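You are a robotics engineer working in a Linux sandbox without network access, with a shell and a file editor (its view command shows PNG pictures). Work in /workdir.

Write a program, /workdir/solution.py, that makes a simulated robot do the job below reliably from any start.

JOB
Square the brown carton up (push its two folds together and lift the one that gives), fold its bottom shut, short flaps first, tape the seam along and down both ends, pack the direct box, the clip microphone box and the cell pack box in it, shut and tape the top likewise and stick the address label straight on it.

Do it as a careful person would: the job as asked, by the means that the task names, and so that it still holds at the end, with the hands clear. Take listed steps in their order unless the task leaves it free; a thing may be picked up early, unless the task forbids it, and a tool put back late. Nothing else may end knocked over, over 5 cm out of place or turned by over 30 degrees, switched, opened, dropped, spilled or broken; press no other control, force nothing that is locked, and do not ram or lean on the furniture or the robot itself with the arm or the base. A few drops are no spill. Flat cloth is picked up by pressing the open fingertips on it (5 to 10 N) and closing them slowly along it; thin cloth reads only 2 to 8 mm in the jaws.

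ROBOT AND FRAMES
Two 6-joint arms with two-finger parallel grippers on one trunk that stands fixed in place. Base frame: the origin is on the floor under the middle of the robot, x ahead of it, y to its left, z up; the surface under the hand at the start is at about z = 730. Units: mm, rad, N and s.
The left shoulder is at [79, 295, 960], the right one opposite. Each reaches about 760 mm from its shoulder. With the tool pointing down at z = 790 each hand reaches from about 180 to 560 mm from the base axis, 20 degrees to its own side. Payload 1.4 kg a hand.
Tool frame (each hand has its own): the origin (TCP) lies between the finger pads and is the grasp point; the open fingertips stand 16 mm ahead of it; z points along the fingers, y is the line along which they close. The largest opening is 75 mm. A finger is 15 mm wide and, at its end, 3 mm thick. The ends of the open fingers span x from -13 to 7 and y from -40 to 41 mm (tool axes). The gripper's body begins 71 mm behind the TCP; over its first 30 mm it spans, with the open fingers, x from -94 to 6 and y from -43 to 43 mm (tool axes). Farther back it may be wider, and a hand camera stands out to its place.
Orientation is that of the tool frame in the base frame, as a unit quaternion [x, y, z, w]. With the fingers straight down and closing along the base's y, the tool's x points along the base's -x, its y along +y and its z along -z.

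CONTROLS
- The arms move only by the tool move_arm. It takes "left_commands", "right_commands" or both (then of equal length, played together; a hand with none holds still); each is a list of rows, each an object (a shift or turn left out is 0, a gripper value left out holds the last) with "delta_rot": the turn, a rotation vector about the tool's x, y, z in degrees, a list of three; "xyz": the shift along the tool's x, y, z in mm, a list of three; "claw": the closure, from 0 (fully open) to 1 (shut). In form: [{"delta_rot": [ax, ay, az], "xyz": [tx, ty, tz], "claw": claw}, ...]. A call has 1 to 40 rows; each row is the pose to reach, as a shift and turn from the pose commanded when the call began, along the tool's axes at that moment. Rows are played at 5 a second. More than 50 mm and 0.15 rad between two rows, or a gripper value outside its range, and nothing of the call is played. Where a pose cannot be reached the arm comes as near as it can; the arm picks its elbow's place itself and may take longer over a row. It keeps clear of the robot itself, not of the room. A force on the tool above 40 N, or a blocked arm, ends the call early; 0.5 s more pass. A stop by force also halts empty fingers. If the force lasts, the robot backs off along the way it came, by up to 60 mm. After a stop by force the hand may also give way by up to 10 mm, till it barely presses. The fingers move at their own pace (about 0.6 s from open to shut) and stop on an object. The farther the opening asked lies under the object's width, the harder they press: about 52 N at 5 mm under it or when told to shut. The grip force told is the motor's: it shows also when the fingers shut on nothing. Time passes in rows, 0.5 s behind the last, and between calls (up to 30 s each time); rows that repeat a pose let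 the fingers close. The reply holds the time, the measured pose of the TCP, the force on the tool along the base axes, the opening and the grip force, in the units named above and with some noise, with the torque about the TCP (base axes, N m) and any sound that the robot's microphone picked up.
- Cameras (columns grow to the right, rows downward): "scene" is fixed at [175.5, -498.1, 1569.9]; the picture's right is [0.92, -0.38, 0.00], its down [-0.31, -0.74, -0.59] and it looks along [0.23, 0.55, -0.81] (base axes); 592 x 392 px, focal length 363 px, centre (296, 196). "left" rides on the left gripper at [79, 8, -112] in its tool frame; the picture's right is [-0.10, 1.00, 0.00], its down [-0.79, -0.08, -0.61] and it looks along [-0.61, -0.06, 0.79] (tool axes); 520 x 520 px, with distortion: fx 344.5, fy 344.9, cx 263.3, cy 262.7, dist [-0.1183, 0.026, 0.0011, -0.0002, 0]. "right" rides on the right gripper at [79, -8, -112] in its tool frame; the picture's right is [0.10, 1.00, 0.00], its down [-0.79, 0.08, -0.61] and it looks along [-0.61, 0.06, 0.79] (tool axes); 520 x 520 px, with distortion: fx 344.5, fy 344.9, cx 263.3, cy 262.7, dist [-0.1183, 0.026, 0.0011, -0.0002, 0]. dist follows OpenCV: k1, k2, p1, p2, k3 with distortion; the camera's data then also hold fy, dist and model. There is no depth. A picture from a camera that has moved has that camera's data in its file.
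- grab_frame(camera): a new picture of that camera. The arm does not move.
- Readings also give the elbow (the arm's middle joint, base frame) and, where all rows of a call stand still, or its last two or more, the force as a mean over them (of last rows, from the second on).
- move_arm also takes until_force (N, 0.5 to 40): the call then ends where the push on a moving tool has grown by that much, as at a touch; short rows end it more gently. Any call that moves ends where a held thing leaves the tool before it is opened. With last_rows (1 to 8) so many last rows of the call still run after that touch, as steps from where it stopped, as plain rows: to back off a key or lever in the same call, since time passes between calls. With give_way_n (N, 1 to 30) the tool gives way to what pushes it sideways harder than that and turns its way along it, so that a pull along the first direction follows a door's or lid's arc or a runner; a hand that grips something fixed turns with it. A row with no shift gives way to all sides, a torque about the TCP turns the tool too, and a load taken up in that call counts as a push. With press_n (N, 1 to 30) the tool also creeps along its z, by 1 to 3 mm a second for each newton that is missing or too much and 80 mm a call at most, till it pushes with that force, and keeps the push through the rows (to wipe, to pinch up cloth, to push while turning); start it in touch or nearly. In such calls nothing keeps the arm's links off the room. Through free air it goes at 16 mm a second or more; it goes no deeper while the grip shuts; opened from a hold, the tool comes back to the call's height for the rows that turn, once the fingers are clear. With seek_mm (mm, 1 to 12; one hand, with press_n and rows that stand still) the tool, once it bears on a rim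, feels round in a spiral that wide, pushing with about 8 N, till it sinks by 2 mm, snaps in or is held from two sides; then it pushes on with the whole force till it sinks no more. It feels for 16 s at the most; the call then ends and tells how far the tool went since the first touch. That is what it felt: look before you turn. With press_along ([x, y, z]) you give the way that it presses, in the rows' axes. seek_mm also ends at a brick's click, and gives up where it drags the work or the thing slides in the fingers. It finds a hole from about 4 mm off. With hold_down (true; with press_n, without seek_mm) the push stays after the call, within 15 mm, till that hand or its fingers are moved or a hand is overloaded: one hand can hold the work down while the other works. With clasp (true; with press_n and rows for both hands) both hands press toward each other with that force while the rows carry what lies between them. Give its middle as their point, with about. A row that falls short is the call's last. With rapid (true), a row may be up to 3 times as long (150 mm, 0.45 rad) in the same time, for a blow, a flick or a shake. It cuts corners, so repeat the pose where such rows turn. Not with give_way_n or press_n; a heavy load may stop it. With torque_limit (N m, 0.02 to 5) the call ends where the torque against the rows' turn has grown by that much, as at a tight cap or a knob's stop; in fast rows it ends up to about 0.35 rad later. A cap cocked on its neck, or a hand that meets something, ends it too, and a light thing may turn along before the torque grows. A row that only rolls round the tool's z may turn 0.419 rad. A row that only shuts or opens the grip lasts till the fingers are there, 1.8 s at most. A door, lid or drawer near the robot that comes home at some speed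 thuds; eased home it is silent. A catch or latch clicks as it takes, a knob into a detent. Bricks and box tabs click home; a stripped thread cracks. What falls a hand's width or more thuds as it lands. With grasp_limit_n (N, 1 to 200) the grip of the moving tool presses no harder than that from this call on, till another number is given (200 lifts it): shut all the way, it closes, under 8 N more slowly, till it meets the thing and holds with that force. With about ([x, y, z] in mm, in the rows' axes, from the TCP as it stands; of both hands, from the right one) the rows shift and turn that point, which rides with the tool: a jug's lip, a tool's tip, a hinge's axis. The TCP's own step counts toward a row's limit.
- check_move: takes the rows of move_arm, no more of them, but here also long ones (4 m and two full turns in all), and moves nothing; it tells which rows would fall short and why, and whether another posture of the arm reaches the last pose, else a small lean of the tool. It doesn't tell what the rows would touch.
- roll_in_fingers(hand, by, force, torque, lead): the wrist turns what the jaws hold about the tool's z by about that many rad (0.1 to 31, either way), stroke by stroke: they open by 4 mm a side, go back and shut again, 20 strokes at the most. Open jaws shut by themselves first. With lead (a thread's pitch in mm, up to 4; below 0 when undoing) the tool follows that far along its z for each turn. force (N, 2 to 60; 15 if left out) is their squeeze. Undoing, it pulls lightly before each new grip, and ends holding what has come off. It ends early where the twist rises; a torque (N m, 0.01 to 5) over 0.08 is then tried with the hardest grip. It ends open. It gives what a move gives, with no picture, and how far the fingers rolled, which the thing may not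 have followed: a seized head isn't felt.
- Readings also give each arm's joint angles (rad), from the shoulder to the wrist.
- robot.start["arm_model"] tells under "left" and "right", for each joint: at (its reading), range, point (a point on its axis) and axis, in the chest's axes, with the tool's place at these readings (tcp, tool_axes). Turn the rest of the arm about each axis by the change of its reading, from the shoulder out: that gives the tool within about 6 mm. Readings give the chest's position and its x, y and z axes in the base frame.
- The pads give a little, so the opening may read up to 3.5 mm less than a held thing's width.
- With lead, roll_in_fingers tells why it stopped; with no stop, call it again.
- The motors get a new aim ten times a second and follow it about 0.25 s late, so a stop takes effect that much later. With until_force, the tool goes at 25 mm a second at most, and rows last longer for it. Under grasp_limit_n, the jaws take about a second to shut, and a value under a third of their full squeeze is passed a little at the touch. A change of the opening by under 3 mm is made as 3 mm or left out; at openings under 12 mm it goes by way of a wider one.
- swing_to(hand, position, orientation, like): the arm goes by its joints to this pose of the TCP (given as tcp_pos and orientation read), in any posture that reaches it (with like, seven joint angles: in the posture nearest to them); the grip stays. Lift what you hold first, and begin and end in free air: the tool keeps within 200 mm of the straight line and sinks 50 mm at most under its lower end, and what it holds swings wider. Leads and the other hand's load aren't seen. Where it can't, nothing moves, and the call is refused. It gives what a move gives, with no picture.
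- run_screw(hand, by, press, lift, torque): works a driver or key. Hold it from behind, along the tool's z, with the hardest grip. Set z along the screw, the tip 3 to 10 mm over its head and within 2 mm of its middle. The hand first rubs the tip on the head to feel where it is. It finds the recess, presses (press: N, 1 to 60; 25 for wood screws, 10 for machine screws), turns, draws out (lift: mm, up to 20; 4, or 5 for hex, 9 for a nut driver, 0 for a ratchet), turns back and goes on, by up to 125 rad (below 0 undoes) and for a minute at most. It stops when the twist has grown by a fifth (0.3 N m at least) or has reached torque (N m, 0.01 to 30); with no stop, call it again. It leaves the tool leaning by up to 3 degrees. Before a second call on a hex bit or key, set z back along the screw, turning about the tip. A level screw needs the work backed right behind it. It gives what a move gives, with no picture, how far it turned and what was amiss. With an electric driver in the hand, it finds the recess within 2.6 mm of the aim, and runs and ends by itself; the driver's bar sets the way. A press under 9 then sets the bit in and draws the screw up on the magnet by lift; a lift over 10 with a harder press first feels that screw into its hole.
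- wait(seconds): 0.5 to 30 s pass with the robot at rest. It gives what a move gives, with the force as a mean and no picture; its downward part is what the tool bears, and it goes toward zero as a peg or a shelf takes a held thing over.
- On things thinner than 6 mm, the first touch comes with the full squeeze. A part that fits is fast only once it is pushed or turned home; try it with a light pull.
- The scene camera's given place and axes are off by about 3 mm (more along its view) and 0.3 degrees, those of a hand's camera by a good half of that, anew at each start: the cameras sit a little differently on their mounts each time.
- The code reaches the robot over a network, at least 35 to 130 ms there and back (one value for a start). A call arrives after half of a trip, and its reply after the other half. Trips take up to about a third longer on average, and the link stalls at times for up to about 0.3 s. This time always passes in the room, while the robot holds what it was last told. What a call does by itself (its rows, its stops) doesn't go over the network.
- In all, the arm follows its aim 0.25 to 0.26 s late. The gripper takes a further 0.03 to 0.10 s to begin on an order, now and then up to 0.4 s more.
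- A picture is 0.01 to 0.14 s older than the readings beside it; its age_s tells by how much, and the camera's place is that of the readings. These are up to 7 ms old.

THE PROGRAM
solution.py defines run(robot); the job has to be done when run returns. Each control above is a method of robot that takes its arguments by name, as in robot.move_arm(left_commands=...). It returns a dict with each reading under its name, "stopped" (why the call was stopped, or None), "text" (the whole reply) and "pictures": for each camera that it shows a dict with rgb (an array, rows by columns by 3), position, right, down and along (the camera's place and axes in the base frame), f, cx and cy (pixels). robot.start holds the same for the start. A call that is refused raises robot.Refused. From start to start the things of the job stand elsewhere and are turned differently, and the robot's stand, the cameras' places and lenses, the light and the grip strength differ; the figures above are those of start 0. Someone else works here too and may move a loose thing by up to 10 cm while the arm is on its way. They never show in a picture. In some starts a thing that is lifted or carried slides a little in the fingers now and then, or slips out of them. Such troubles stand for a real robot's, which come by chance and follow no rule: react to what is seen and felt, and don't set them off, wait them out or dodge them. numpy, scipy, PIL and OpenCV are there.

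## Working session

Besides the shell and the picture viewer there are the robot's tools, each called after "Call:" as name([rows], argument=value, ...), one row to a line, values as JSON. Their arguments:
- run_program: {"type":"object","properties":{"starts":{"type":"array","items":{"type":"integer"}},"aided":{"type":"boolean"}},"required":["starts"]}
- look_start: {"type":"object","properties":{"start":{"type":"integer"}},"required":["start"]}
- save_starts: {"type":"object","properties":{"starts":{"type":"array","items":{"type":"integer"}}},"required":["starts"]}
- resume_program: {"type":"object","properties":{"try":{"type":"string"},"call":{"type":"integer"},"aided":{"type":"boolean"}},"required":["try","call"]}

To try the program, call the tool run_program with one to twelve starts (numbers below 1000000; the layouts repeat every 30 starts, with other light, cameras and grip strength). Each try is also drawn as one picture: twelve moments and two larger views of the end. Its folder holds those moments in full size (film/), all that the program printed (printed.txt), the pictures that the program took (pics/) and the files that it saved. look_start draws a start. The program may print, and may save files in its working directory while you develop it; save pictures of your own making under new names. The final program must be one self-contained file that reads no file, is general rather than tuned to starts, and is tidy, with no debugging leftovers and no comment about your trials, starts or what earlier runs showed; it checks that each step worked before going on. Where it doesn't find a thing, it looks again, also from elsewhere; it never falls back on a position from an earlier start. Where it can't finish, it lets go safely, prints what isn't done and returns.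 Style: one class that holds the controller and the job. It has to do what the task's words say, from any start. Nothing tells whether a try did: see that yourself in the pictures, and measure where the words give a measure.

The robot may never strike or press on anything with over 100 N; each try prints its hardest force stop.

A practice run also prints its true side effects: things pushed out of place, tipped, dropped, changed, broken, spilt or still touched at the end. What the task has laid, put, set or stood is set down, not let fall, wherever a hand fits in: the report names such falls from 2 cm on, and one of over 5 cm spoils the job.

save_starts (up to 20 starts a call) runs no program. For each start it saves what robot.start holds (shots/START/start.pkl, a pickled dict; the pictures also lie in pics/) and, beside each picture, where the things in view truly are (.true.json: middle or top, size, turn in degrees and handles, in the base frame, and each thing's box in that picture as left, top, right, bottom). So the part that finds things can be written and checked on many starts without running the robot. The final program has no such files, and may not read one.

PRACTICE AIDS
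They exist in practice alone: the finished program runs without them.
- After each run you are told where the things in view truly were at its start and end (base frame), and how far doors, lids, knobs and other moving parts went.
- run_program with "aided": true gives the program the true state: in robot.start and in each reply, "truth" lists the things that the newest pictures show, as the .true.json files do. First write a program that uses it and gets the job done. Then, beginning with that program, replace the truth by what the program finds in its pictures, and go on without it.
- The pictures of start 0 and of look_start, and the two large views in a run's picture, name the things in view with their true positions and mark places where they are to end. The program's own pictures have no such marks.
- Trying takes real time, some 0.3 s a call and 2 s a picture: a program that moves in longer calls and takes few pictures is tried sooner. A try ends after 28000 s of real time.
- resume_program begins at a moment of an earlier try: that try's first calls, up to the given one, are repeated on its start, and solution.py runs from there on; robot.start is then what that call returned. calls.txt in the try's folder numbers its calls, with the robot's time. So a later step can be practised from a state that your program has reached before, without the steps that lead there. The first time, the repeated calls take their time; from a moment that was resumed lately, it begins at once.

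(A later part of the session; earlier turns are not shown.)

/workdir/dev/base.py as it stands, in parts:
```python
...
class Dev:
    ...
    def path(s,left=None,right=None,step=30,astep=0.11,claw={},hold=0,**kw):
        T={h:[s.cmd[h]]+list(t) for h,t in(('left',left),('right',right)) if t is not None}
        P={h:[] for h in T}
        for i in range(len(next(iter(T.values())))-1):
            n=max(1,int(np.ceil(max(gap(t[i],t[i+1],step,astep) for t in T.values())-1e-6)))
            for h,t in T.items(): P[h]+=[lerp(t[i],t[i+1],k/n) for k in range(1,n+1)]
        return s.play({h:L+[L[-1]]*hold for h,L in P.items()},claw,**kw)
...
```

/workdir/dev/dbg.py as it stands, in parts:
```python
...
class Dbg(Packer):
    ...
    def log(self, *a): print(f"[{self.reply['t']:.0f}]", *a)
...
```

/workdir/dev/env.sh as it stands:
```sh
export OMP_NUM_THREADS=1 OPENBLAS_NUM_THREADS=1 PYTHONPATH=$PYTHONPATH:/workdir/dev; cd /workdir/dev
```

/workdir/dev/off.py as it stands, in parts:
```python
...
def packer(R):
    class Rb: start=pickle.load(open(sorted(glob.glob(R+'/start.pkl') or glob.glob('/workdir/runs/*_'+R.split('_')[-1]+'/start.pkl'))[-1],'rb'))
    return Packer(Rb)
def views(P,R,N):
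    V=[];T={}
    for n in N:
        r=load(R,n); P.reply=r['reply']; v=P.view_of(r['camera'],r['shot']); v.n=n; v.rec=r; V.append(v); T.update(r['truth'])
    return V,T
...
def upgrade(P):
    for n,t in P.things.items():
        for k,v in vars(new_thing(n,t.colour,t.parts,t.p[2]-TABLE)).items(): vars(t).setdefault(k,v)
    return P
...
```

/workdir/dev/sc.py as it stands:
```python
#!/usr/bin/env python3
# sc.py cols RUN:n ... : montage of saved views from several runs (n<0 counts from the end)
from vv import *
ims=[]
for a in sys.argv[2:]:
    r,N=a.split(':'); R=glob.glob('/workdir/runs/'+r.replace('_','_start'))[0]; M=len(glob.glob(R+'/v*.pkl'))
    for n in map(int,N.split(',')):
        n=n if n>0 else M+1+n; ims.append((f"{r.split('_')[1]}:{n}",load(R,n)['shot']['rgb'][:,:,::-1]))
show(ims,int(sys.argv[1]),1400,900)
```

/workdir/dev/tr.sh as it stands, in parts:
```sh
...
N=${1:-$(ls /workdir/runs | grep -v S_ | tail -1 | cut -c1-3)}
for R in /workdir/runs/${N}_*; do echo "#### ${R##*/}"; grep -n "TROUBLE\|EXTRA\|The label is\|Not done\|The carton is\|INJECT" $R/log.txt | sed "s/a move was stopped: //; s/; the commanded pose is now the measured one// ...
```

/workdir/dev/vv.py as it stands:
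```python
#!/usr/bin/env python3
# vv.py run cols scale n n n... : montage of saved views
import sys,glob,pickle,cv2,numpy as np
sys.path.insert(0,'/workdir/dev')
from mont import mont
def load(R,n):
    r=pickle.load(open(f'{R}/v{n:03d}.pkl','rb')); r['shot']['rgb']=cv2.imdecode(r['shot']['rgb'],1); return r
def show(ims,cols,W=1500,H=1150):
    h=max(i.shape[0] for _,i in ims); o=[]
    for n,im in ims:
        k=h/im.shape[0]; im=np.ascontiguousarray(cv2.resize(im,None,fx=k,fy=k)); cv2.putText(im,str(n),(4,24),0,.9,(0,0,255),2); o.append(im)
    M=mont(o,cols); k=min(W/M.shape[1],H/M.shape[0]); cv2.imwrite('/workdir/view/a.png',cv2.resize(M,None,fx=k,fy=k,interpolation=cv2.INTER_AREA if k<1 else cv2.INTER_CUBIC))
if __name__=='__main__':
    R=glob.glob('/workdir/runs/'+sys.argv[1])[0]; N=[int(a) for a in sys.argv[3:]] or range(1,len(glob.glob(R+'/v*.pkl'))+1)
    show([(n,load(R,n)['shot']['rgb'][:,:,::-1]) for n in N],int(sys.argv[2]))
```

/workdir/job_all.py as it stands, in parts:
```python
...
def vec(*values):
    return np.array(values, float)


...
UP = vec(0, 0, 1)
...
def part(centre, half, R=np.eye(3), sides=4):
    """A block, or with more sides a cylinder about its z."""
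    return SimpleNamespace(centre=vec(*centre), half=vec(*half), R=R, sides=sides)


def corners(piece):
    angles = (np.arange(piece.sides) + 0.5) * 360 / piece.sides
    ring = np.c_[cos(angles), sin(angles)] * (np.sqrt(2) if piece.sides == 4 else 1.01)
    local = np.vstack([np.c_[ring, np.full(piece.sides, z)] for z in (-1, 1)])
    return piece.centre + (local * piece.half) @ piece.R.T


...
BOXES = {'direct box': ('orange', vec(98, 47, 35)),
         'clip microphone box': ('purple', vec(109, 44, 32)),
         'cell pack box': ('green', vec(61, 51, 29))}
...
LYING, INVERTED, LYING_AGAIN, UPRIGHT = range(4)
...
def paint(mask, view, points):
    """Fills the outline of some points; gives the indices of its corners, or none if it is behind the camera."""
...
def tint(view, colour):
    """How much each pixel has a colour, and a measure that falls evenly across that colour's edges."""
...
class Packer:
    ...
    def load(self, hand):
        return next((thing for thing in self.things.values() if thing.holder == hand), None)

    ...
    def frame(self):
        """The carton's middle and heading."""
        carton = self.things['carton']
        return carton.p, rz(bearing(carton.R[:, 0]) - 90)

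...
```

```bash
cd /workdir; cat src/a_poses.py; sed -n 1,304p src/a_geometry.py | grep -n -E "^[A-Z_]+ =|^def |^[A-Z_, ]+ =" | cut -c1-170
```

```text
# ------------------------------------------------------------------------------------------- tool poses
# c is the carton's middle and Y its heading: x away from the robot, y along the seams to the left.

FOLD_SPOT = {'left': (0, -3, 16), 'right': (0, -30, 16)}
FOLD_LEAN = {'left': -33, 'right': 30}
FOLD_WIDTH = {'left': 0, 'right': 60}
# The height of each fingertip's edge when it sits in a fold, and when the finger rests on the table.
FOLD_HEIGHT = {'left': 2.3, 'right': 9.5}
FOLD_HEEL = {'left': 2.8, 'right': 1.0}
# How far ahead of its middle and how high the carton is clasped as it lies or stands, and the hands' pitch.
CLASP = {LYING: (0, 848, 10), INVERTED: (-44, 851, 62), LYING_AGAIN: (0, 848, 10), UPRIGHT: (-44, 800, 52)}
CLASP_LEAN = 44
LIFT = 32
LABEL_ASIDE = -36
STANDING = {INVERTED: TABLE + 121, UPRIGHT: TABLE + 53}
# Tool poses on the gun's handle: the one that works with it, and those that may carry it.
GUN_WORK = vec(-42, -18.5, -2), rz(180) @ DOWN
GUN_CARRY = [(GUN_WORK[0], ry(-pitch) @ GUN_WORK[1]) for pitch in (0, 12, -12)]
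GUN_CARRY += [(vec(-72, -18.5, -2), ry(-pitch) @ DOWN) for pitch in (0, 10, 20, 30, 40, 50)]
GUN_CARRY += [(vec(-52, -18.5, -2), ry(-pitch) @ GUN_WORK[1]) for pitch in (-24, 24)]
# Where each box goes in the carton, how far from its middle it is gripped, and how the hand leans there.
PACKING = {'direct box': ((-7, -3), 22, 0), 'clip microphone box': ((18, -37), 36, -8),
           'cell pack box': ((16, 60), -12, -9)}


def level(point, height):
    return vec(point[0], point[1], height)


def at_fold(hand, c, Y, out, height):
    """A leaning fingertip beside a fold of the flat carton."""
    point = level(c, TABLE + height) + Y @ vec(0, SIDE[hand] * (174 + out), 0)
    return tip_at(point, Y @ rx(FOLD_LEAN[hand]) @ DOWN, FOLD_SPOT[hand])


def in_notch(foot, Y, shear, up=0):
    """The right pad's corner in the notch on top of the wall that stands on foot, and that corner's place."""
    point = foot + Y @ vec(0, -140 * cos(shear) - 2, 140 * sin(shear) + up)
    return tip_at(point, Y @ rx(np.interp(shear, (100, 130), (30, 12))) @ DOWN, FOLD_SPOT['right']), point


def hinged_at(c, Y, foot, tipped):
    """The middle of the tube when it is tipped about its far lower edge, which is foot ahead of its middle."""
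    return c + Y @ (np.eye(3) - ry(tipped)) @ vec(foot, 0, -74)


def at_fork(c, Y, tipped, pitch, depth, low=0):
    """The right fingers around the upper near flap of the tube, whose edge is depth inside and low under them."""
    R = Y @ ry(90 - pitch) @ rz(25) @ ry(90) @ rz(-90)
    return c + Y @ ry(tipped) @ vec(-121, 0, 72) + R @ vec(0, -low, depth - 16), R


def astride(hand, point, Y, pitch, lean, out):
    """An open hand whose lower pad faces an end wall, level with a point of the carton's middle plane."""
    s = SIDE[hand]
    return tip_at(point + Y @ vec(0, s * (104 + out), 0), Y @ ry(-pitch) @ rx(-s * lean) @ DOWN, (-1.5, s * 37.5, 16))


def sideways(hand, lean, pitch):
    """Tool axes of a hand that reaches in from its own side with the camera underneath."""
    return ry(-pitch) @ rx(-SIDE[hand] * lean) @ rz(-90 * SIDE[hand]) @ DOWN


def on_short_flap(hand, c, Y, angle, radius=56, out=0):
    """Tool pose, point of touch and way of the push for shut fingers that fold a short flap in."""
    s = SIDE[hand]
    normal = Y @ vec(0, s * cos(angle), sin(angle))
    point = c + Y @ vec(8, s * (102 - radius * sin(angle)), 47 + radius * cos(angle)) + (2 + out) * normal
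    R = Y @ sideways(hand, np.interp(angle, (0, 90, 135, 160), (52, 45, 36, 25)), 6)
    return tip_at(point, R, (np.interp(angle, (35, 60), (-9, 6)), 0, 16)), point, -normal


def inside_short_flap(hand, c, Y, angle, radius=55, out=0):
    """The same for the outer pad of a hand that bends a short flap outward."""
    s = SIDE[hand]
    normal = Y @ vec(0, s * cos(angle), -sin(angle))
    point = c + Y @ vec(0, s * (102 + radius * sin(angle)), 47 + radius * cos(angle)) - (2 + out) * normal
    R = Y @ ry(-10) @ rx(-s * np.interp(angle, (0, 70), (8, 45))) @ DOWN
    return tip_at(point, R, (-1.5, -s * 25, 16)), point, normal


def on_long_flap(hand, c, Y, angle, radius=56, out=0):
    """The same for a long flap: the left hand has the far one, the right hand the near one."""
    s = SIDE[hand]
    normal = Y @ vec(s * cos(angle), 0, sin(angle))
    point = (c + Y @ vec(s * (72 - radius * sin(angle)), 8 + 4 * s, 51 + radius * cos(angle))
             + (2 + out + 5 * cos(angle)) * normal)
    R = Y @ sideways(hand, np.interp(angle, (0, 40), (58, 52)), 8)
    return tip_at(point, R, (6 * sin(angle), 0, 16)), point, -normal


def on_both_flaps(c, Y, angle, up=0):
    """Tool pose, point of touch and opening for the left hand with a finger on each long flap."""
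    point = c + Y @ vec(0, 80, 51 + 52 * cos(angle) + 2 * sin(angle) + up)
    return tip_at(point, Y @ sideways('left', 45, 0), (6, 0, 16)), point, 2 * (72 - 52 * sin(angle))


def over_the_gun(c, Y, up, x=8, heading=-80, roll=-48):
    """The left fingertips on the shut flaps, reaching over the gun at the carton's left end."""
    return tip_at(c + Y @ vec(x, 0, 54 + up), Y @ rz(heading) @ ry(-34) @ rz(roll) @ DOWN)


def gun_at(c, Y, place, raised):
    """Pose of the gun with its roller at a place, counted from the middle of the carton's top."""
    R = Y @ rz(-90) @ rx(90) @ rz(-raised)
    return c + Y @ (place + 54 * UP) - R @ ROLLER, R


def box_grip(thing, yaw, pitch, offset, depth):
    """Tool pose in a box's frame, and the box's width between the pads."""
    half = thing.parts[0].half
    point = rz(yaw) @ vec(-offset, 0, half[2] - depth)
    return tip_at(point, rz(yaw) @ ry(-pitch) @ DOWN), 2 * half[1 if yaw % 180 == 0 else 0]


def opening_for(name, girth):
    return min(WIDEST, girth + (44 if name == 'gun' else 20))


def label_axes(pitch, skew, flip):
    """Axes of a tool that pinches a level label which stretches along -y from it."""
    return rx(-pitch) @ DOWN @ ry(skew) @ rz(180 * flip)


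def on_top(point, heading, roll, lean=38):
    """Shut fingertips on a point, leaning so far that the give of the wrist keeps their push light."""
    return tip_at(point, rz(heading) @ ry(-lean) @ rz(roll) @ DOWN, (6, 0, 16))
20:def vec(*values):
24:def unit(v):
28:def sin(degrees):
32:def cos(degrees):
36:def wrap(degrees, period=360):
40:def bearing(v):
44:def about(axis, degrees):
48:    R = np.zeros(np.shape(c) + (3, 3))
55:def rx(degrees):
59:def ry(degrees):
63:def rz(degrees):
67:def turn(rotation_vector):
71:def turn_between(a, b):
76:def angle_between(a, b):
80:def compose(a, b):
84:def invert(a):
88:def shifted(pose, by):
92:def blend(a, b, share):
96:def steps_between(a, b, step, angle):
101:def tip_at(point, R, spot=(-1.5, 0, 16)):
106:def beads(a, b, radius, count):
113:UP = vec(0, 0, 1)
114:DOWN = np.diag([-1.0, 1.0, -1.0])
115:TABLE = 730.0
116:HANDS = ('left', 'right')
117:SIDE = {'left': 1, 'right': -1}
118:OTHER = {'left': 'right', 'right': 'left'}
119:SHOULDER = {hand: vec(60, 300 * SIDE[hand], 960) for hand in HANDS}
120:WIDEST = 75.0
121:WRIST = vec(-44, 0, -166.3)
122:FOREARM, STRAIGHT = np.hypot(245, 60), np.arctan2(60, 245)
123:LOWER = vec(-2.58, -1.53, 0.36, -1.535, 0.2, -2.058)
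124:UPPER = vec(3.01, 2.05, 3.05, 1.535, 2.94, 2.058)
125:STIFFNESS = vec(300, 300, 300, 13, 13.3, 10)
126:BENDING = vec(0, 1.3, 1.6, 3.7, 3.9, 6) / 1000
127:FLEX = 0.35
129:LEANS = [(turn(np.radians(angle) * unit(vec(*axis))), angle) for angle in (1, 2, 3.5, 5, 7, 9, 12)
132:ARM_SPREAD = np.r_[0.01, 0.01, 0.015, 0.05, 0.03, 0.03, 0.004, 0.01, 0.001, 14, 4, 4, [0.002] * 3, 1.2, 1.2, 2]
133:SCENE_SPREAD = np.r_[[0.004] * 3, 2, 2, 3]
136:def chain(hand, q):
145:    R = swung @ rz(s * a[5]) @ DOWN
155:def sag(hand, q):
165:def solve_arm(hand, p, R):
170:    M = rz(-np.degrees(yaw)) @ R @ DOWN
173:    N = rx(-np.degrees(swing)) @ ry(-np.degrees(pitch)) @ M
183:def slack(q):
189:def hand_balls(hand, width):
203:def part(centre, half, R=np.eye(3), sides=4):
208:def corners(piece):
215:def lattice(piece, spacing, inset=0.0):
224:def gaps(balls, pieces):
226:    R = np.array([piece.R for piece in pieces])
235:def gap_between(pieces, others):
242:def ball_gaps(a, b):
249:BOXES = {'direct box': ('orange', vec(98, 47, 35)),
252:WEIGHTS = {'gun': 3.5, 'carton': 0.0, 'label': 0.0}
253:ROLLER = vec(141.5, -50.5, 0)
254:GUN = [part((38, 9, -0.5), (53, 53, 24), sides=20), part((-86.5, -18.5, 0), (17.5, 13, 62.5), ry(90), sides=8)]
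255:GUN_NOSE = [part((95, -35, 0), (58, 27, 28))]
256:FEEDER = [part((0, 4, -0.5), (59.5, 55, 37))]
257:FEEDER_LIP = [part((0, -55, 35), (45, 4, 2)), part((0, -70, 30), (31, 16, 12))]
258:LABEL = [part((0, 0, 0), (28, 45, 0.3))]
259:LABEL_ON_FEEDER = vec(0, -38, 37.5)
260:LEAFLET = [part((0, 0, 0), (2, 210, 148), ry(27))]
261:LEAFLET_STAND = [part((20, 0, -8), (20, 228, 148), ry(27))]
262:PLATFORM = [part((-125, 0, 430), (300, 450, 430)), part((0, 0, 1200), (80, 70, 500))]
263:TABLE_TOP = part((700, 0, TABLE - 200), (900, 1500, 200))
267:SHEAR, BOTTOM, TOP = 0, 1, 5
268:ON_ITS_FRONT = np.array([[0.0, 0, 1], [1, 0, 0], [0, 1, 0]])
269:LYING, INVERTED, LYING_AGAIN, UPRIGHT = range(4)
272:def carton_parts(shape):
279:        R = np.array([out, np.cross(UP, out), UP]).T
288:def parts_of(thing, hidden=False):
295:def points_of(thing):
299:def new_thing(name, colour, parts, height, shape=None, extra=()):
```

```bash
. /workdir/dev/env.sh; python3 sc.py 3 092_78:121,122,124,125,168,177; sed -n 245,304p ../src/a_geometry.py
```

```text
              - 2 * a[..., :3] @ np.swapaxes(b[..., :3], -1, -2))
    return (np.sqrt(np.maximum(square, 0)) - a[..., 3:] - b[..., None, :, 3]).min((-1, -2))


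BOXES = {'direct box': ('orange', vec(98, 47, 35)),
         'clip microphone box': ('purple', vec(109, 44, 32)),
         'cell pack box': ('green', vec(61, 51, 29))}
WEIGHTS = {'gun': 3.5, 'carton': 0.0, 'label': 0.0}
ROLLER = vec(141.5, -50.5, 0)
GUN = [part((38, 9, -0.5), (53, 53, 24), sides=20), part((-86.5, -18.5, 0), (17.5, 13, 62.5), ry(90), sides=8)]
GUN_NOSE = [part((95, -35, 0), (58, 27, 28))]
FEEDER = [part((0, 4, -0.5), (59.5, 55, 37))]
FEEDER_LIP = [part((0, -55, 35), (45, 4, 2)), part((0, -70, 30), (31, 16, 12))]
LABEL = [part((0, 0, 0), (28, 45, 0.3))]
LABEL_ON_FEEDER = vec(0, -38, 37.5)
LEAFLET = [part((0, 0, 0), (2, 210, 148), ry(27))]
LEAFLET_STAND = [part((20, 0, -8), (20, 228, 148), ry(27))]
PLATFORM = [part((-125, 0, 430), (300, 450, 430)), part((0, 0, 1200), (80, 70, 500))]
TABLE_TOP = part((700, 0, TABLE - 200), (900, 1500, 200))

# The carton's own x runs along its seams, y from its front to its back wall and z from its bottom to its top.
# Its shape is the angle between its walls, then the angles of its flaps: two short and two long at each end.
SHEAR, BOTTOM, TOP = 0, 1, 5
ON_ITS_FRONT = np.array([[0.0, 0, 1], [1, 0, 0], [0, 1, 0]])
LYING, INVERTED, LYING_AGAIN, UPRIGHT = range(4)


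def carton_parts(shape):
    across = vec(-cos(shape[SHEAR]), sin(shape[SHEAR]), 0)
    along = vec(1, 0, 0)
    walls = [(side * 100 * along, side * np.cross(across, UP), 70, 47) for side in (1, -1)]
    walls += [(side * 70 * across, side * vec(0, 1, 0), 102, 51) for side in (-1, 1)]
    pieces = []
    for index, (middle, out, length, height) in enumerate(walls):
        R = np.array([out, np.cross(UP, out), UP]).T
        pieces.append(part(middle + 2 * out, (2, length, height), R))
        for end, first in ((-1, BOTTOM), (1, TOP)):
            folded = R @ ry(-end * shape[first + index])
            hinge = middle + 2 * out + end * height * UP
            pieces.append(part(hinge + end * 35 * folded[:, 2], (2, length - 3, 35), folded))
    return pieces


def parts_of(thing, hidden=False):
    """The parts of a thing in the base frame; with hidden, also those that do not bear its colour."""
    pieces = thing.parts if thing.shape is None else carton_parts(thing.shape)
    return [part(thing.p + thing.R @ piece.centre, piece.half, thing.R @ piece.R, piece.sides)
            for piece in pieces + (thing.extra if hidden else [])]


def points_of(thing):
    return np.vstack([corners(piece) for piece in parts_of(thing)])


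def new_thing(name, colour, parts, height, shape=None, extra=()):
    """A thing on the table; balance is where its weight bears, in its own frame."""
    return SimpleNamespace(name=name, colour=colour, parts=parts, extra=list(extra), shape=shape,
                           weight=WEIGHTS.get(name, 1.5), balance=vec(25 * (name == 'gun'), 0, 0),
                           height=height, p=vec(0, 0, TABLE + height), R=np.eye(3), match=0.0, doubt=np.inf,
                           holder=None, grip=None, girth=0.0, origin=None)
```

View /workdir/view/a.png

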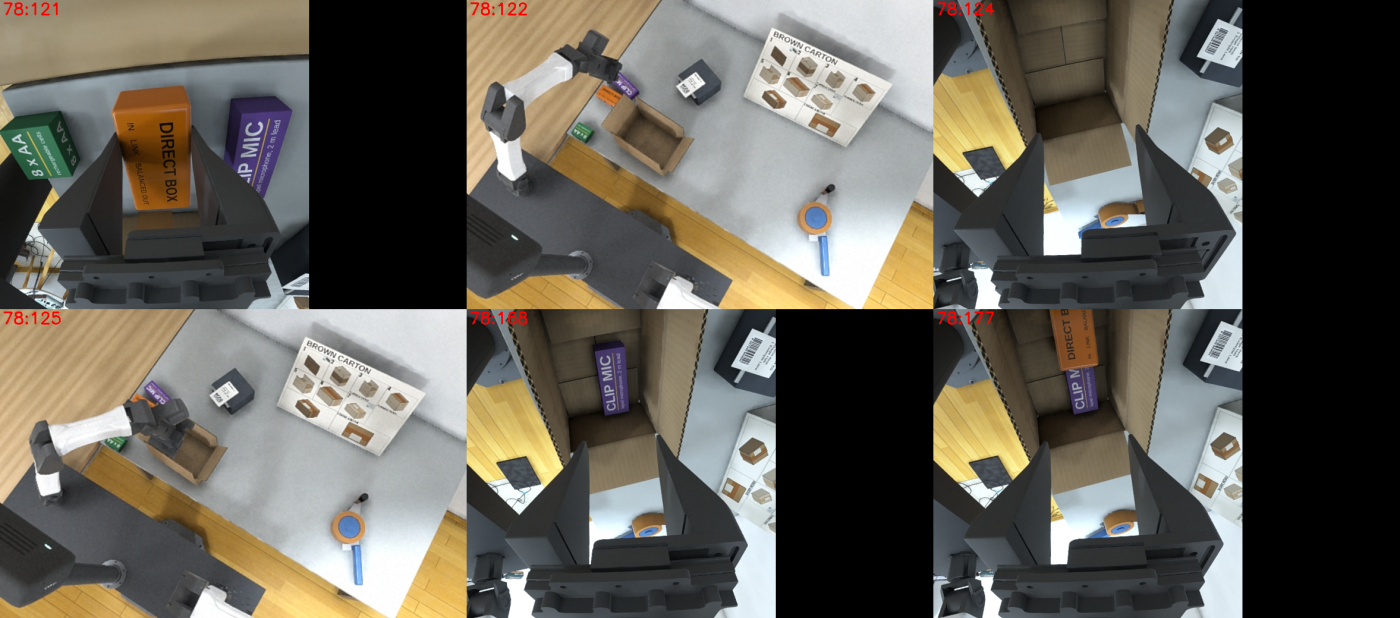

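```bash
. /workdir/dev/env.sh; cat > ic.py <<'E'
from off import *
import os
rows=[];ims=[]
for R in sorted(glob.glob('/workdir/runs/0[6-9]*_start*')):
    fs=sorted(glob.glob(R+'/v*.pkl'))
    if not fs or not os.path.exists(R+'/log.txt') or 'in_carton' not in open(R+'/log.txt').read(): continue
    try: P=packer(R)
    except Exception as e: continue
    P.turns=UPRIGHT
    for f in fs:
        r=pickle.load(open(f,'rb'))
        if 'in_carton' not in r['where']: continue
        n=int(f[-7:-4]); P.error=r['error']; P.things=r['things']; upgrade(P)
        (v,),T=views(P,R,[n]); c,Y=P.frame()
        op=np.zeros_like(v.hidden); paint(op,v,corners(part(c+47*UP,(66,96,1),Y))); m=op>v.hidden
        h,s,val=cv2.split(v.hsv); o=tint(v,'orange')[0]
        inside=[k[:2] for k in BOXES if k in T and np.abs((vec(*T[k]['centre'])-c)@Y)[:2].max()<100 and abs(((vec(*T[k]['centre'])-c)@Y)[0])<72]
        sel=m&(o>.5)
        print(R[-11:],n,inside,' '.join(f'{tint(v,k)[0][m].mean():.3f}' for k in('orange','purple','green')),'S',np.percentile(s[sel],[10,50,90]).round(2)*100 if sel.any() else '', 'V',np.percentile(val[sel],[10,50,90]).round(2)*100 if sel.any() else '','H',np.percentile(h[sel],[50]).round() if sel.any() else '', 'wallS',np.percentile(s[m&~sel],[50,95]).round(2)*100)
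E
python3 ic.py 2>&1 | cut -c1-200 | awk 'NR%3==1 || /start78/' | head -70
```

```text
082_start40 122 ['di'] 0.430 0.000 0.000 S [50. 61. 72.] V [17. 36. 98.] H [28.] wallS [37. 48.]
082_start47 133 ['di'] 0.385 0.000 0.000 S [50. 59. 71.] V [13. 33. 74.] H [26.] wallS [37. 48.]
082_start49 121 ['di'] 0.414 0.000 0.000 S [51. 60. 73.] V [18. 39. 86.] H [27.] wallS [37. 48.]
083_start43 136 ['di', 'cl'] 0.357 0.124 0.000 S [51. 62. 75.] V [13. 34. 92.] H [24.] wallS [39. 48.]
083_start47 143 ['di', 'cl'] 0.357 0.129 0.000 S [51. 60. 73.] V [12. 30. 72.] H [25.] wallS [37. 48.]
083_start49 125 ['di', 'cl'] 0.358 0.124 0.000 S [51. 62. 74.] V [16. 44. 87.] H [25.] wallS [39. 48.]
083_start61 137 ['di', 'cl'] 0.449 0.118 0.000 S [51. 61. 75.] V [14. 31. 83.] H [25.] wallS [38. 48.]
083_start62 146 ['di', 'cl'] 0.375 0.127 0.000 S [51. 62. 74.] V [12. 30. 94.] H [24.] wallS [38. 48.]
085_start47 136 ['di'] 0.404 0.000 0.000 S [50. 58. 71.] V [13. 32. 71.] H [27.] wallS [37. 48.]
085_start47 172 ['di', 'cl', 'ce'] 0.348 0.131 0.063 S [50. 60. 72.] V [10. 30. 73.] H [25.] wallS [41. 50.]
085_start51 144 ['di', 'cl'] 0.389 0.131 0.000 S [51. 64. 79.] V [ 13.  36. 102.] H [24.] wallS [40. 48.]
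085_start61 137 ['di'] 0.474 0.000 0.000 S [51. 62. 74.] V [19. 36. 89.] H [28.] wallS [36. 48.]
086_start30 107 ['di'] 0.386 0.000 0.000 S [53. 66. 79.] V [18. 41. 88.] H [26.] wallS [37. 47.]
086_start42 127 ['di'] 0.372 0.000 0.000 S [50. 60. 73.] V [18. 34. 90.] H [28.] wallS [35. 48.]
086_start52 207 ['di'] 0.388 0.000 0.000 S [51. 60. 77.] V [ 19.  46. 116.] H [27.] wallS [38. 48.]
086_start52 244 ['di', 'cl', 'ce'] 0.306 0.128 0.068 S [50. 62. 79.] V [ 14.  41. 110.] H [24.] wallS [41. 52.]
086_start53 129 ['di', 'cl', 'ce'] 0.268 0.116 0.072 S [50. 60. 76.] V [12. 26. 94.] H [25.] wallS [38. 48.]
086_start54 168 ['di', 'cl', 'ce'] 0.313 0.119 0.061 S [50. 58. 71.] V [12. 30. 94.] H [26.] wallS [41. 49.]
086_start56 138 ['di', 'cl', 'ce'] 0.397 0.122 0.070 S [50. 63. 79.] V [13. 30. 90.] H [25.] wallS [40. 49.]
089_start42 162 ['di', 'cl', 'ce'] 0.468 0.126 0.058 S [51. 71. 91.] V [12. 33. 78.] H [26.] wallS [40. 49.]
089_start51 153 ['di', 'cl'] 0.298 0.128 0.000 S [51. 64. 78.] V [ 14.  37. 111.] H [24.] wallS [41. 48.]
089_start53 135 ['di', 'cl'] 0.281 0.113 0.000 S [50. 59. 77.] V [12. 26. 81.] H [25.] wallS [37. 47.]
089_start63 123 ['di', 'cl'] 0.376 0.108 0.000 S [50. 56. 72.] V [ 18.  41. 106.] H [25.] wallS [38. 48.]
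089_start64 128 ['di', 'cl'] 0.325 0.110 0.000 S [50. 58. 73.] V [13. 31. 93.] H [25.] wallS [37. 48.]
089_start65 143 ['di', 'cl'] 0.316 0.126 0.000 S [51. 64. 79.] V [12. 31. 93.] H [25.] wallS [39. 48.]
092_start42 130 ['di'] 0.444 0.000 0.000 S [51. 62. 73.] V [20. 36. 92.] H [28.] wallS [35. 48.]
092_start53 162 ['di'] 0.347 0.000 0.000 S [50. 62. 77.] V [15. 29. 79.] H [28.] wallS [36. 48.]
092_start67 121 ['di'] 0.423 0.000 0.000 S [51. 61. 74.] V [20. 36. 98.] H [29.] wallS [36. 48.]
092_start71 109 ['di'] 0.486 0.000 0.000 S [51. 62. 77.] V [21. 40. 86.] H [28.] wallS [36. 48.]
092_start71 133 ['di', 'cl', 'ce'] 0.382 0.119 0.069 S [51. 64. 80.] V [15. 32. 86.] H [25.] wallS [41. 48.]
092_start75 143 ['di', 'cl', 'ce'] 0.318 0.124 0.063 S [53. 63. 77.] V [15. 43. 82.] H [24.] wallS [40. 47.]
092_start78 124 [] 0.149 0.000 0.000 S [50. 53. 63.] V [16. 30. 40.] H [31.] wallS [38. 46.]
092_start78 168 ['cl'] 0.088 0.126 0.000 S [50. 56. 65.] V [11. 20. 33.] H [30.] wallS [38. 47.]
092_start78 177 ['di', 'cl'] 0.285 0.069 0.000 S [52. 67. 77.] V [17. 76. 95.] H [24.] wallS [39. 47.]
092_start78 180 ['di', 'cl'] 0.284 0.068 0.000 S [52. 68. 78.] V [17. 80. 96.] H [24.] wallS [39. 47.]
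092_start78 185 ['di', 'cl'] 0.284 0.068 0.000 S [52. 68. 78.] V [17. 79. 97.] H [24.] wallS [39. 47.]
092_start78 190 ['di', 'cl'] 0.303 0.068 0.000 S [51. 67. 78.] V [16. 71. 95.] H [24.] wallS [40. 48.]
092_start78 195 ['di', 'cl'] 0.282 0.068 0.000 S [52. 68. 77.] V [17. 80. 97.] H [24.] wallS [39. 47.]
092_start78 200 ['di', 'cl'] 0.266 0.067 0.000 S [52. 68. 77.] V [18. 84. 99.] H [24.] wallS [39. 47.]
092_start78 205 ['di', 'cl'] 0.297 0.068 0.000 S [52. 67. 78.] V [16. 73. 95.] H [24.] wallS [39. 48.]
092_start80 140 ['di', 'cl', 'ce'] 0.263 0.116 0.072 S [52. 62. 74.] V [13. 31. 89.] H [25.] wallS [38. 48.]
092_start85 137 ['di', 'cl', 'ce'] 0.480 0.122 0.059 S [51. 75. 92.] V [13. 36. 90.] H [27.] wallS [40. 48.]
```

```bash
cd /workdir/runs; grep -h -c "" 08[2-9]*/log.txt 09*/log.txt | wc -l; grep "TROUBLE" 07*/log.txt 08*/log.txt 09*/log.txt | grep -E "left the|slid in" | sed -E 's/a move was stopped: stopped in row [0-9]+ //; s/; the commanded pose is now the measured one//; s/log.txt//' | cut -c1-200; echo; grep " grip " 08[2-9]*/log.txt 09*/log.txt | grep -v "by(0 0 0)" | sed 's/log.txt//' | cut -c1-130
```

```text
40
070_start38/:[189] TROUBLE (left hand): the held thing left the tool ['prepare', 'park_boxes', 'transfer', 'f', 'set_down', 'travel', 'follow', 'play']
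077_start32/:[190] TROUBLE (right hand): the held thing left the tool ['prepare', 'park_boxes', 'transfer', 'f', 'set_down', 'travel', 'follow', 'play']
082_start43/:[461] TROUBLE (right hand): the held thing left the tool ['shut_bottom', 'shut', 'f', 'tape', 'f', 'take', 'move', 'play']
082_start43/:[655] TROUBLE (right hand): the held thing left the tool ['shut_bottom', 'shut', 'f', 'tape', 'f', 'set_down', 'travel', 'follow', 'play']
082_start47/:[763] TROUBLE (left hand): the held thing left the tool ['pack', 'f', 'pack_box', 'approach', 'travel', 'follow', 'play']
082_start49/:[717] TROUBLE (left hand): the held thing left the tool ['pack', 'f', 'pack_box', 'f', 'take', 'move', 'play']
083_start47/:[915] TROUBLE (right hand): the held thing left the tool ['shut', 'f', 'tape', 'travel', 'follow', 'play']
083_start51/:[454] TROUBLE (right hand): the held thing left the tool ['shut_bottom', 'shut', 'f', 'tape', 'travel', 'follow', 'play']
083_start51/:[549] TROUBLE (right hand): the held thing left the tool ['shut_bottom', 'shut', 'f', 'tape', 'travel', 'follow', 'play']
083_start51/:[579] TROUBLE (right hand): the held thing left the tool ['shut_bottom', 'shut', 'f', 'tape', 'travel', 'follow', 'play']
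085_start47/:[835] TROUBLE (left hand): the held thing left the tool ['pack', 'f', 'pack_box', 'approach', 'gather', 'travel', 'follow', 'play']
085_start51/:[776] TROUBLE (left hand): the held thing left the tool ['pack', 'park_boxes', '<genexpr>', 'park', 'transfer', 'f', 'take', 'move', 'play']
085_start51/:[832] TROUBLE (left hand): the held thing left the tool ['pack', 'park_boxes', '<genexpr>', 'park', 'transfer', 'f', 'take', 'move', 'play']
085_start51/:[1067] TROUBLE (right hand): the held thing left the tool ['shut', 'f', 'tape', 'travel', 'follow', 'play']
085_start52/:[156] TROUBLE the gun has slid in the fingers ['prepare', 'ready_gun', 'carry_gun', 'f', 'take']
085_start52/:[289] TROUBLE (left hand): the held thing left the tool ['prepare', 'park_boxes', '<genexpr>', 'park', 'transfer', 'f', 'set_down', 'travel', 'follow', 'play']
085_start52/:[1034] TROUBLE (right hand): the held thing left the tool ['shut_bottom', 'shut', 'f', 'tape', 'travel', 'follow', 'play']
086_start52/:[1060] TROUBLE (left hand): the held thing left the tool ['pack', 'park_boxes', '<genexpr>', 'park', 'transfer', 'f', 'set_down', 'travel', 'follow', 'play']
089_start51/:[908] TROUBLE (left hand): the held thing left the tool ['pack', 'park_boxes', '<genexpr>', 'park', 'transfer', 'f', 'take', 'move', 'play']
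089_start65/:[798] TROUBLE (left hand): the held thing left the tool ['pack', 'f', 'pack_box', 'f', 'take', 'move', 'play']
092_start53/:[474] TROUBLE (right hand): the held thing left the tool ['shut_bottom', 'shut', 'f', 'tape', 'travel', 'follow', 'play']
092_start75/:[1148] TROUBLE the gun has slid in the fingers ['finish', 'return_gun', 'carry_gun', 'f', 'take']
092_start78/:[752] TROUBLE (left hand): the held thing left the tool ['pack', 'f', 'pack_box', 'approach', 'gather', 'travel', 'follow', 'play']
092_start80/:[138] TROUBLE (left hand): the held thing left the tool ['prepare', 'park_boxes', '<genexpr>', 'park', 'transfer', 'f', 'set_down', 'travel', 'follow', 'play']

082_start43/:[520]  grip gun v102 m0.66 d5.3 by(-7 1 6) 1deg (489 -627 789) e(5 5 -1)
082_start47/:[529]  grip gun v100 m0.97 d3.9 by(4 -1 -1) 2deg (419 108 974) e(-3 1 -1)
082_start62/:[154]  grip direct v31 m0.96 d2.5 by(4 0 -1) 3deg (435 291 780) e(6 2 2)
083_start47/:[470]  grip gun v95 m0.57 d4.7 by(4 -1 0) 1deg (423 -323 1029) e(-3 0 0)
083_start49/:[677]  grip direct v117 m0.81 d3.6 by(1 0 2) 6deg (418 46 938) e(-2 1 -2)
083_start49/:[899]  grip gun v160 m0.53 d2.0 by(-4 0 25) 9deg (446 -320 964) e(-11 3 2)
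083_start51/:[124]  grip gun v25 m0.64 d4.0 by(-6 0 1) 2deg (452 -587 792) e(8 9 1)
083_start51/:[545]  grip gun v111 m0.98 d2.9 by(-6 2 27) 6deg (486 -536 765) e(5 1 6)
083_start51/:[575]  grip gun v122 m0.97 d4.2 by(-1 1 4) 3deg (500 -521 792) e(6 1 6)
085_start47/:[516]  grip gun v95 m0.97 d3.8 by(4 -1 -2) 2deg (412 106 975) e(-3 1 0)
085_start47/:[1048]  grip gun v198 m0.92 d4.3 by(3 -1 -2) 2deg (418 -214 1002) e(-2 -1 1)
085_start51/:[124]  grip gun v25 m0.63 d4.0 by(-6 0 1) 3deg (452 -587 791) e(10 8 3)
085_start51/:[1118]  grip gun v214 m0.80 d4.9 by(-3 -1 20) 23deg (569 -435 772) e(19 -5 -17)
085_start52/:[149]  grip gun v33 m0.63 d5.0 by(27 -1 14) 8deg (591 -600 764) e(-6 2 3)
085_start52/:[352]  grip clip m v81 m0.95 d2.0 by(-1 0 4) 1deg (655 229 779) e(4 1 -3)
086_start52/:[1010]  grip clip m v210 m0.96 d2.2 by(-1 0 6) 1deg (623 230 776) e(-1 5 -2)
086_start53/:[134]  grip direct v24 m0.56 d3.1 by(4 0 -1) 3deg (403 67 778) e(-1 1 1)
086_start54/:[122]  grip gun v25 m0.61 d2.5 by(1 0 8) 2deg (565 -590 780) e(4 6 -5)
086_start54/:[218]  grip clip m v51 m0.96 d2.3 by(-1 0 4) 2deg (324 -160 775) e(-6 2 -3)
086_start54/:[783]  grip clip m v149 m0.96 d2.4 by(-2 0 5) 1deg (589 172 773) e(-4 4 -4)
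089_start51/:[124]  grip gun v24 m0.65 d3.9 by(-5 0 1) 3deg (562 -588 791) e(13 6 3)
089_start51/:[154]  grip clip m v31 m0.96 d2.5 by(0 0 6) 1deg (530 259 773) e(9 0 0)
089_start51/:[646]  grip gun v107 m0.80 d4.4 by(4 0 0) 0deg (430 -226 1068) e(3 3 2)
089_start53/:[134]  grip direct v24 m0.69 d2.9 by(-2 0 2) 7deg (396 64 776) e(-9 -2 -3)
089_start53/:[139]  grip direct v25 m0.94 d2.5 by(5 0 -3) 3deg (433 259 781) e(0 2 0)
089_start53/:[577]  grip gun v90 m0.96 d3.9 by(1 -1 4) 3deg (426 -613 787) e(0 4 2)
089_start53/:[790]  grip cell p v141 m0.94 d4.0 by(-1 1 4) 1deg (417 76 933) e(1 1 -1)
089_start63/:[1139]  grip gun v194 m0.63 d4.0 by(-6 0 1) 3deg (484 -535 789) e(-2 4 3)
089_start64/:[984]  grip gun v174 m0.92 d4.3 by(4 0 1) 1deg (445 87 906) e(-2 -1 -1)
089_start65/:[178]  grip direct v38 m0.94 d2.6 by(4 0 0) 4deg (355 262 779) e(5 0 0)
092_start42/:[502]  grip gun v87 m0.92 d4.3 by(3 0 -3) 2deg (409 -245 1070) e(1 -1 2)
092_start42/:[993]  grip gun v171 m0.82 d4.7 by(3 0 -3) 1deg (422 88 906) e(-3 -1 0)
092_start53/:[137]  grip direct v24 m0.60 d3.4 by(4 0 -1) 3deg (405 66 779) e(0 0 1)
092_start53/:[1170]  grip gun v204 m0.64 d4.4 by(6 1 0) 2deg (310 -406 788) e(-1 -1 1)
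092_start53/:[1282]  grip gun v224 m0.93 d2.8 by(3 0 16) 11deg (431 -617 776) e(-2 1 3)
092_start67/:[157]  grip direct v30 m0.96 d2.5 by(4 1 -1) 3deg (479 204 780) e(1 4 2)
092_start67/:[521]  grip gun v88 m0.91 d4.2 by(4 1 -2) 2deg (420 90 973) e(-2 5 -2)
092_start75/:[577]  grip gun v91 m0.89 d3.7 by(1 4 0) 2deg (486 -572 792) e(1 -4 1)
092_start75/:[1140]  grip gun v192 m0.90 d8.9 by(27 0 11) 12deg (463 -581 775) e(-19 -14 13)
092_start75/:[1175]  grip gun v203 m0.89 d3.6 by(-4 0 1) 4deg (509 -552 789) e(2 1 2)
092_start78/:[128]  grip gun v25 m0.74 d3.7 by(-5 0 1) 4deg (453 -588 790) e(-3 8 1)
092_start78/:[1240]  grip gun v212 m0.89 d3.6 by(-4 1 1) 4deg (452 -595 790) e(-3 7 2)
```

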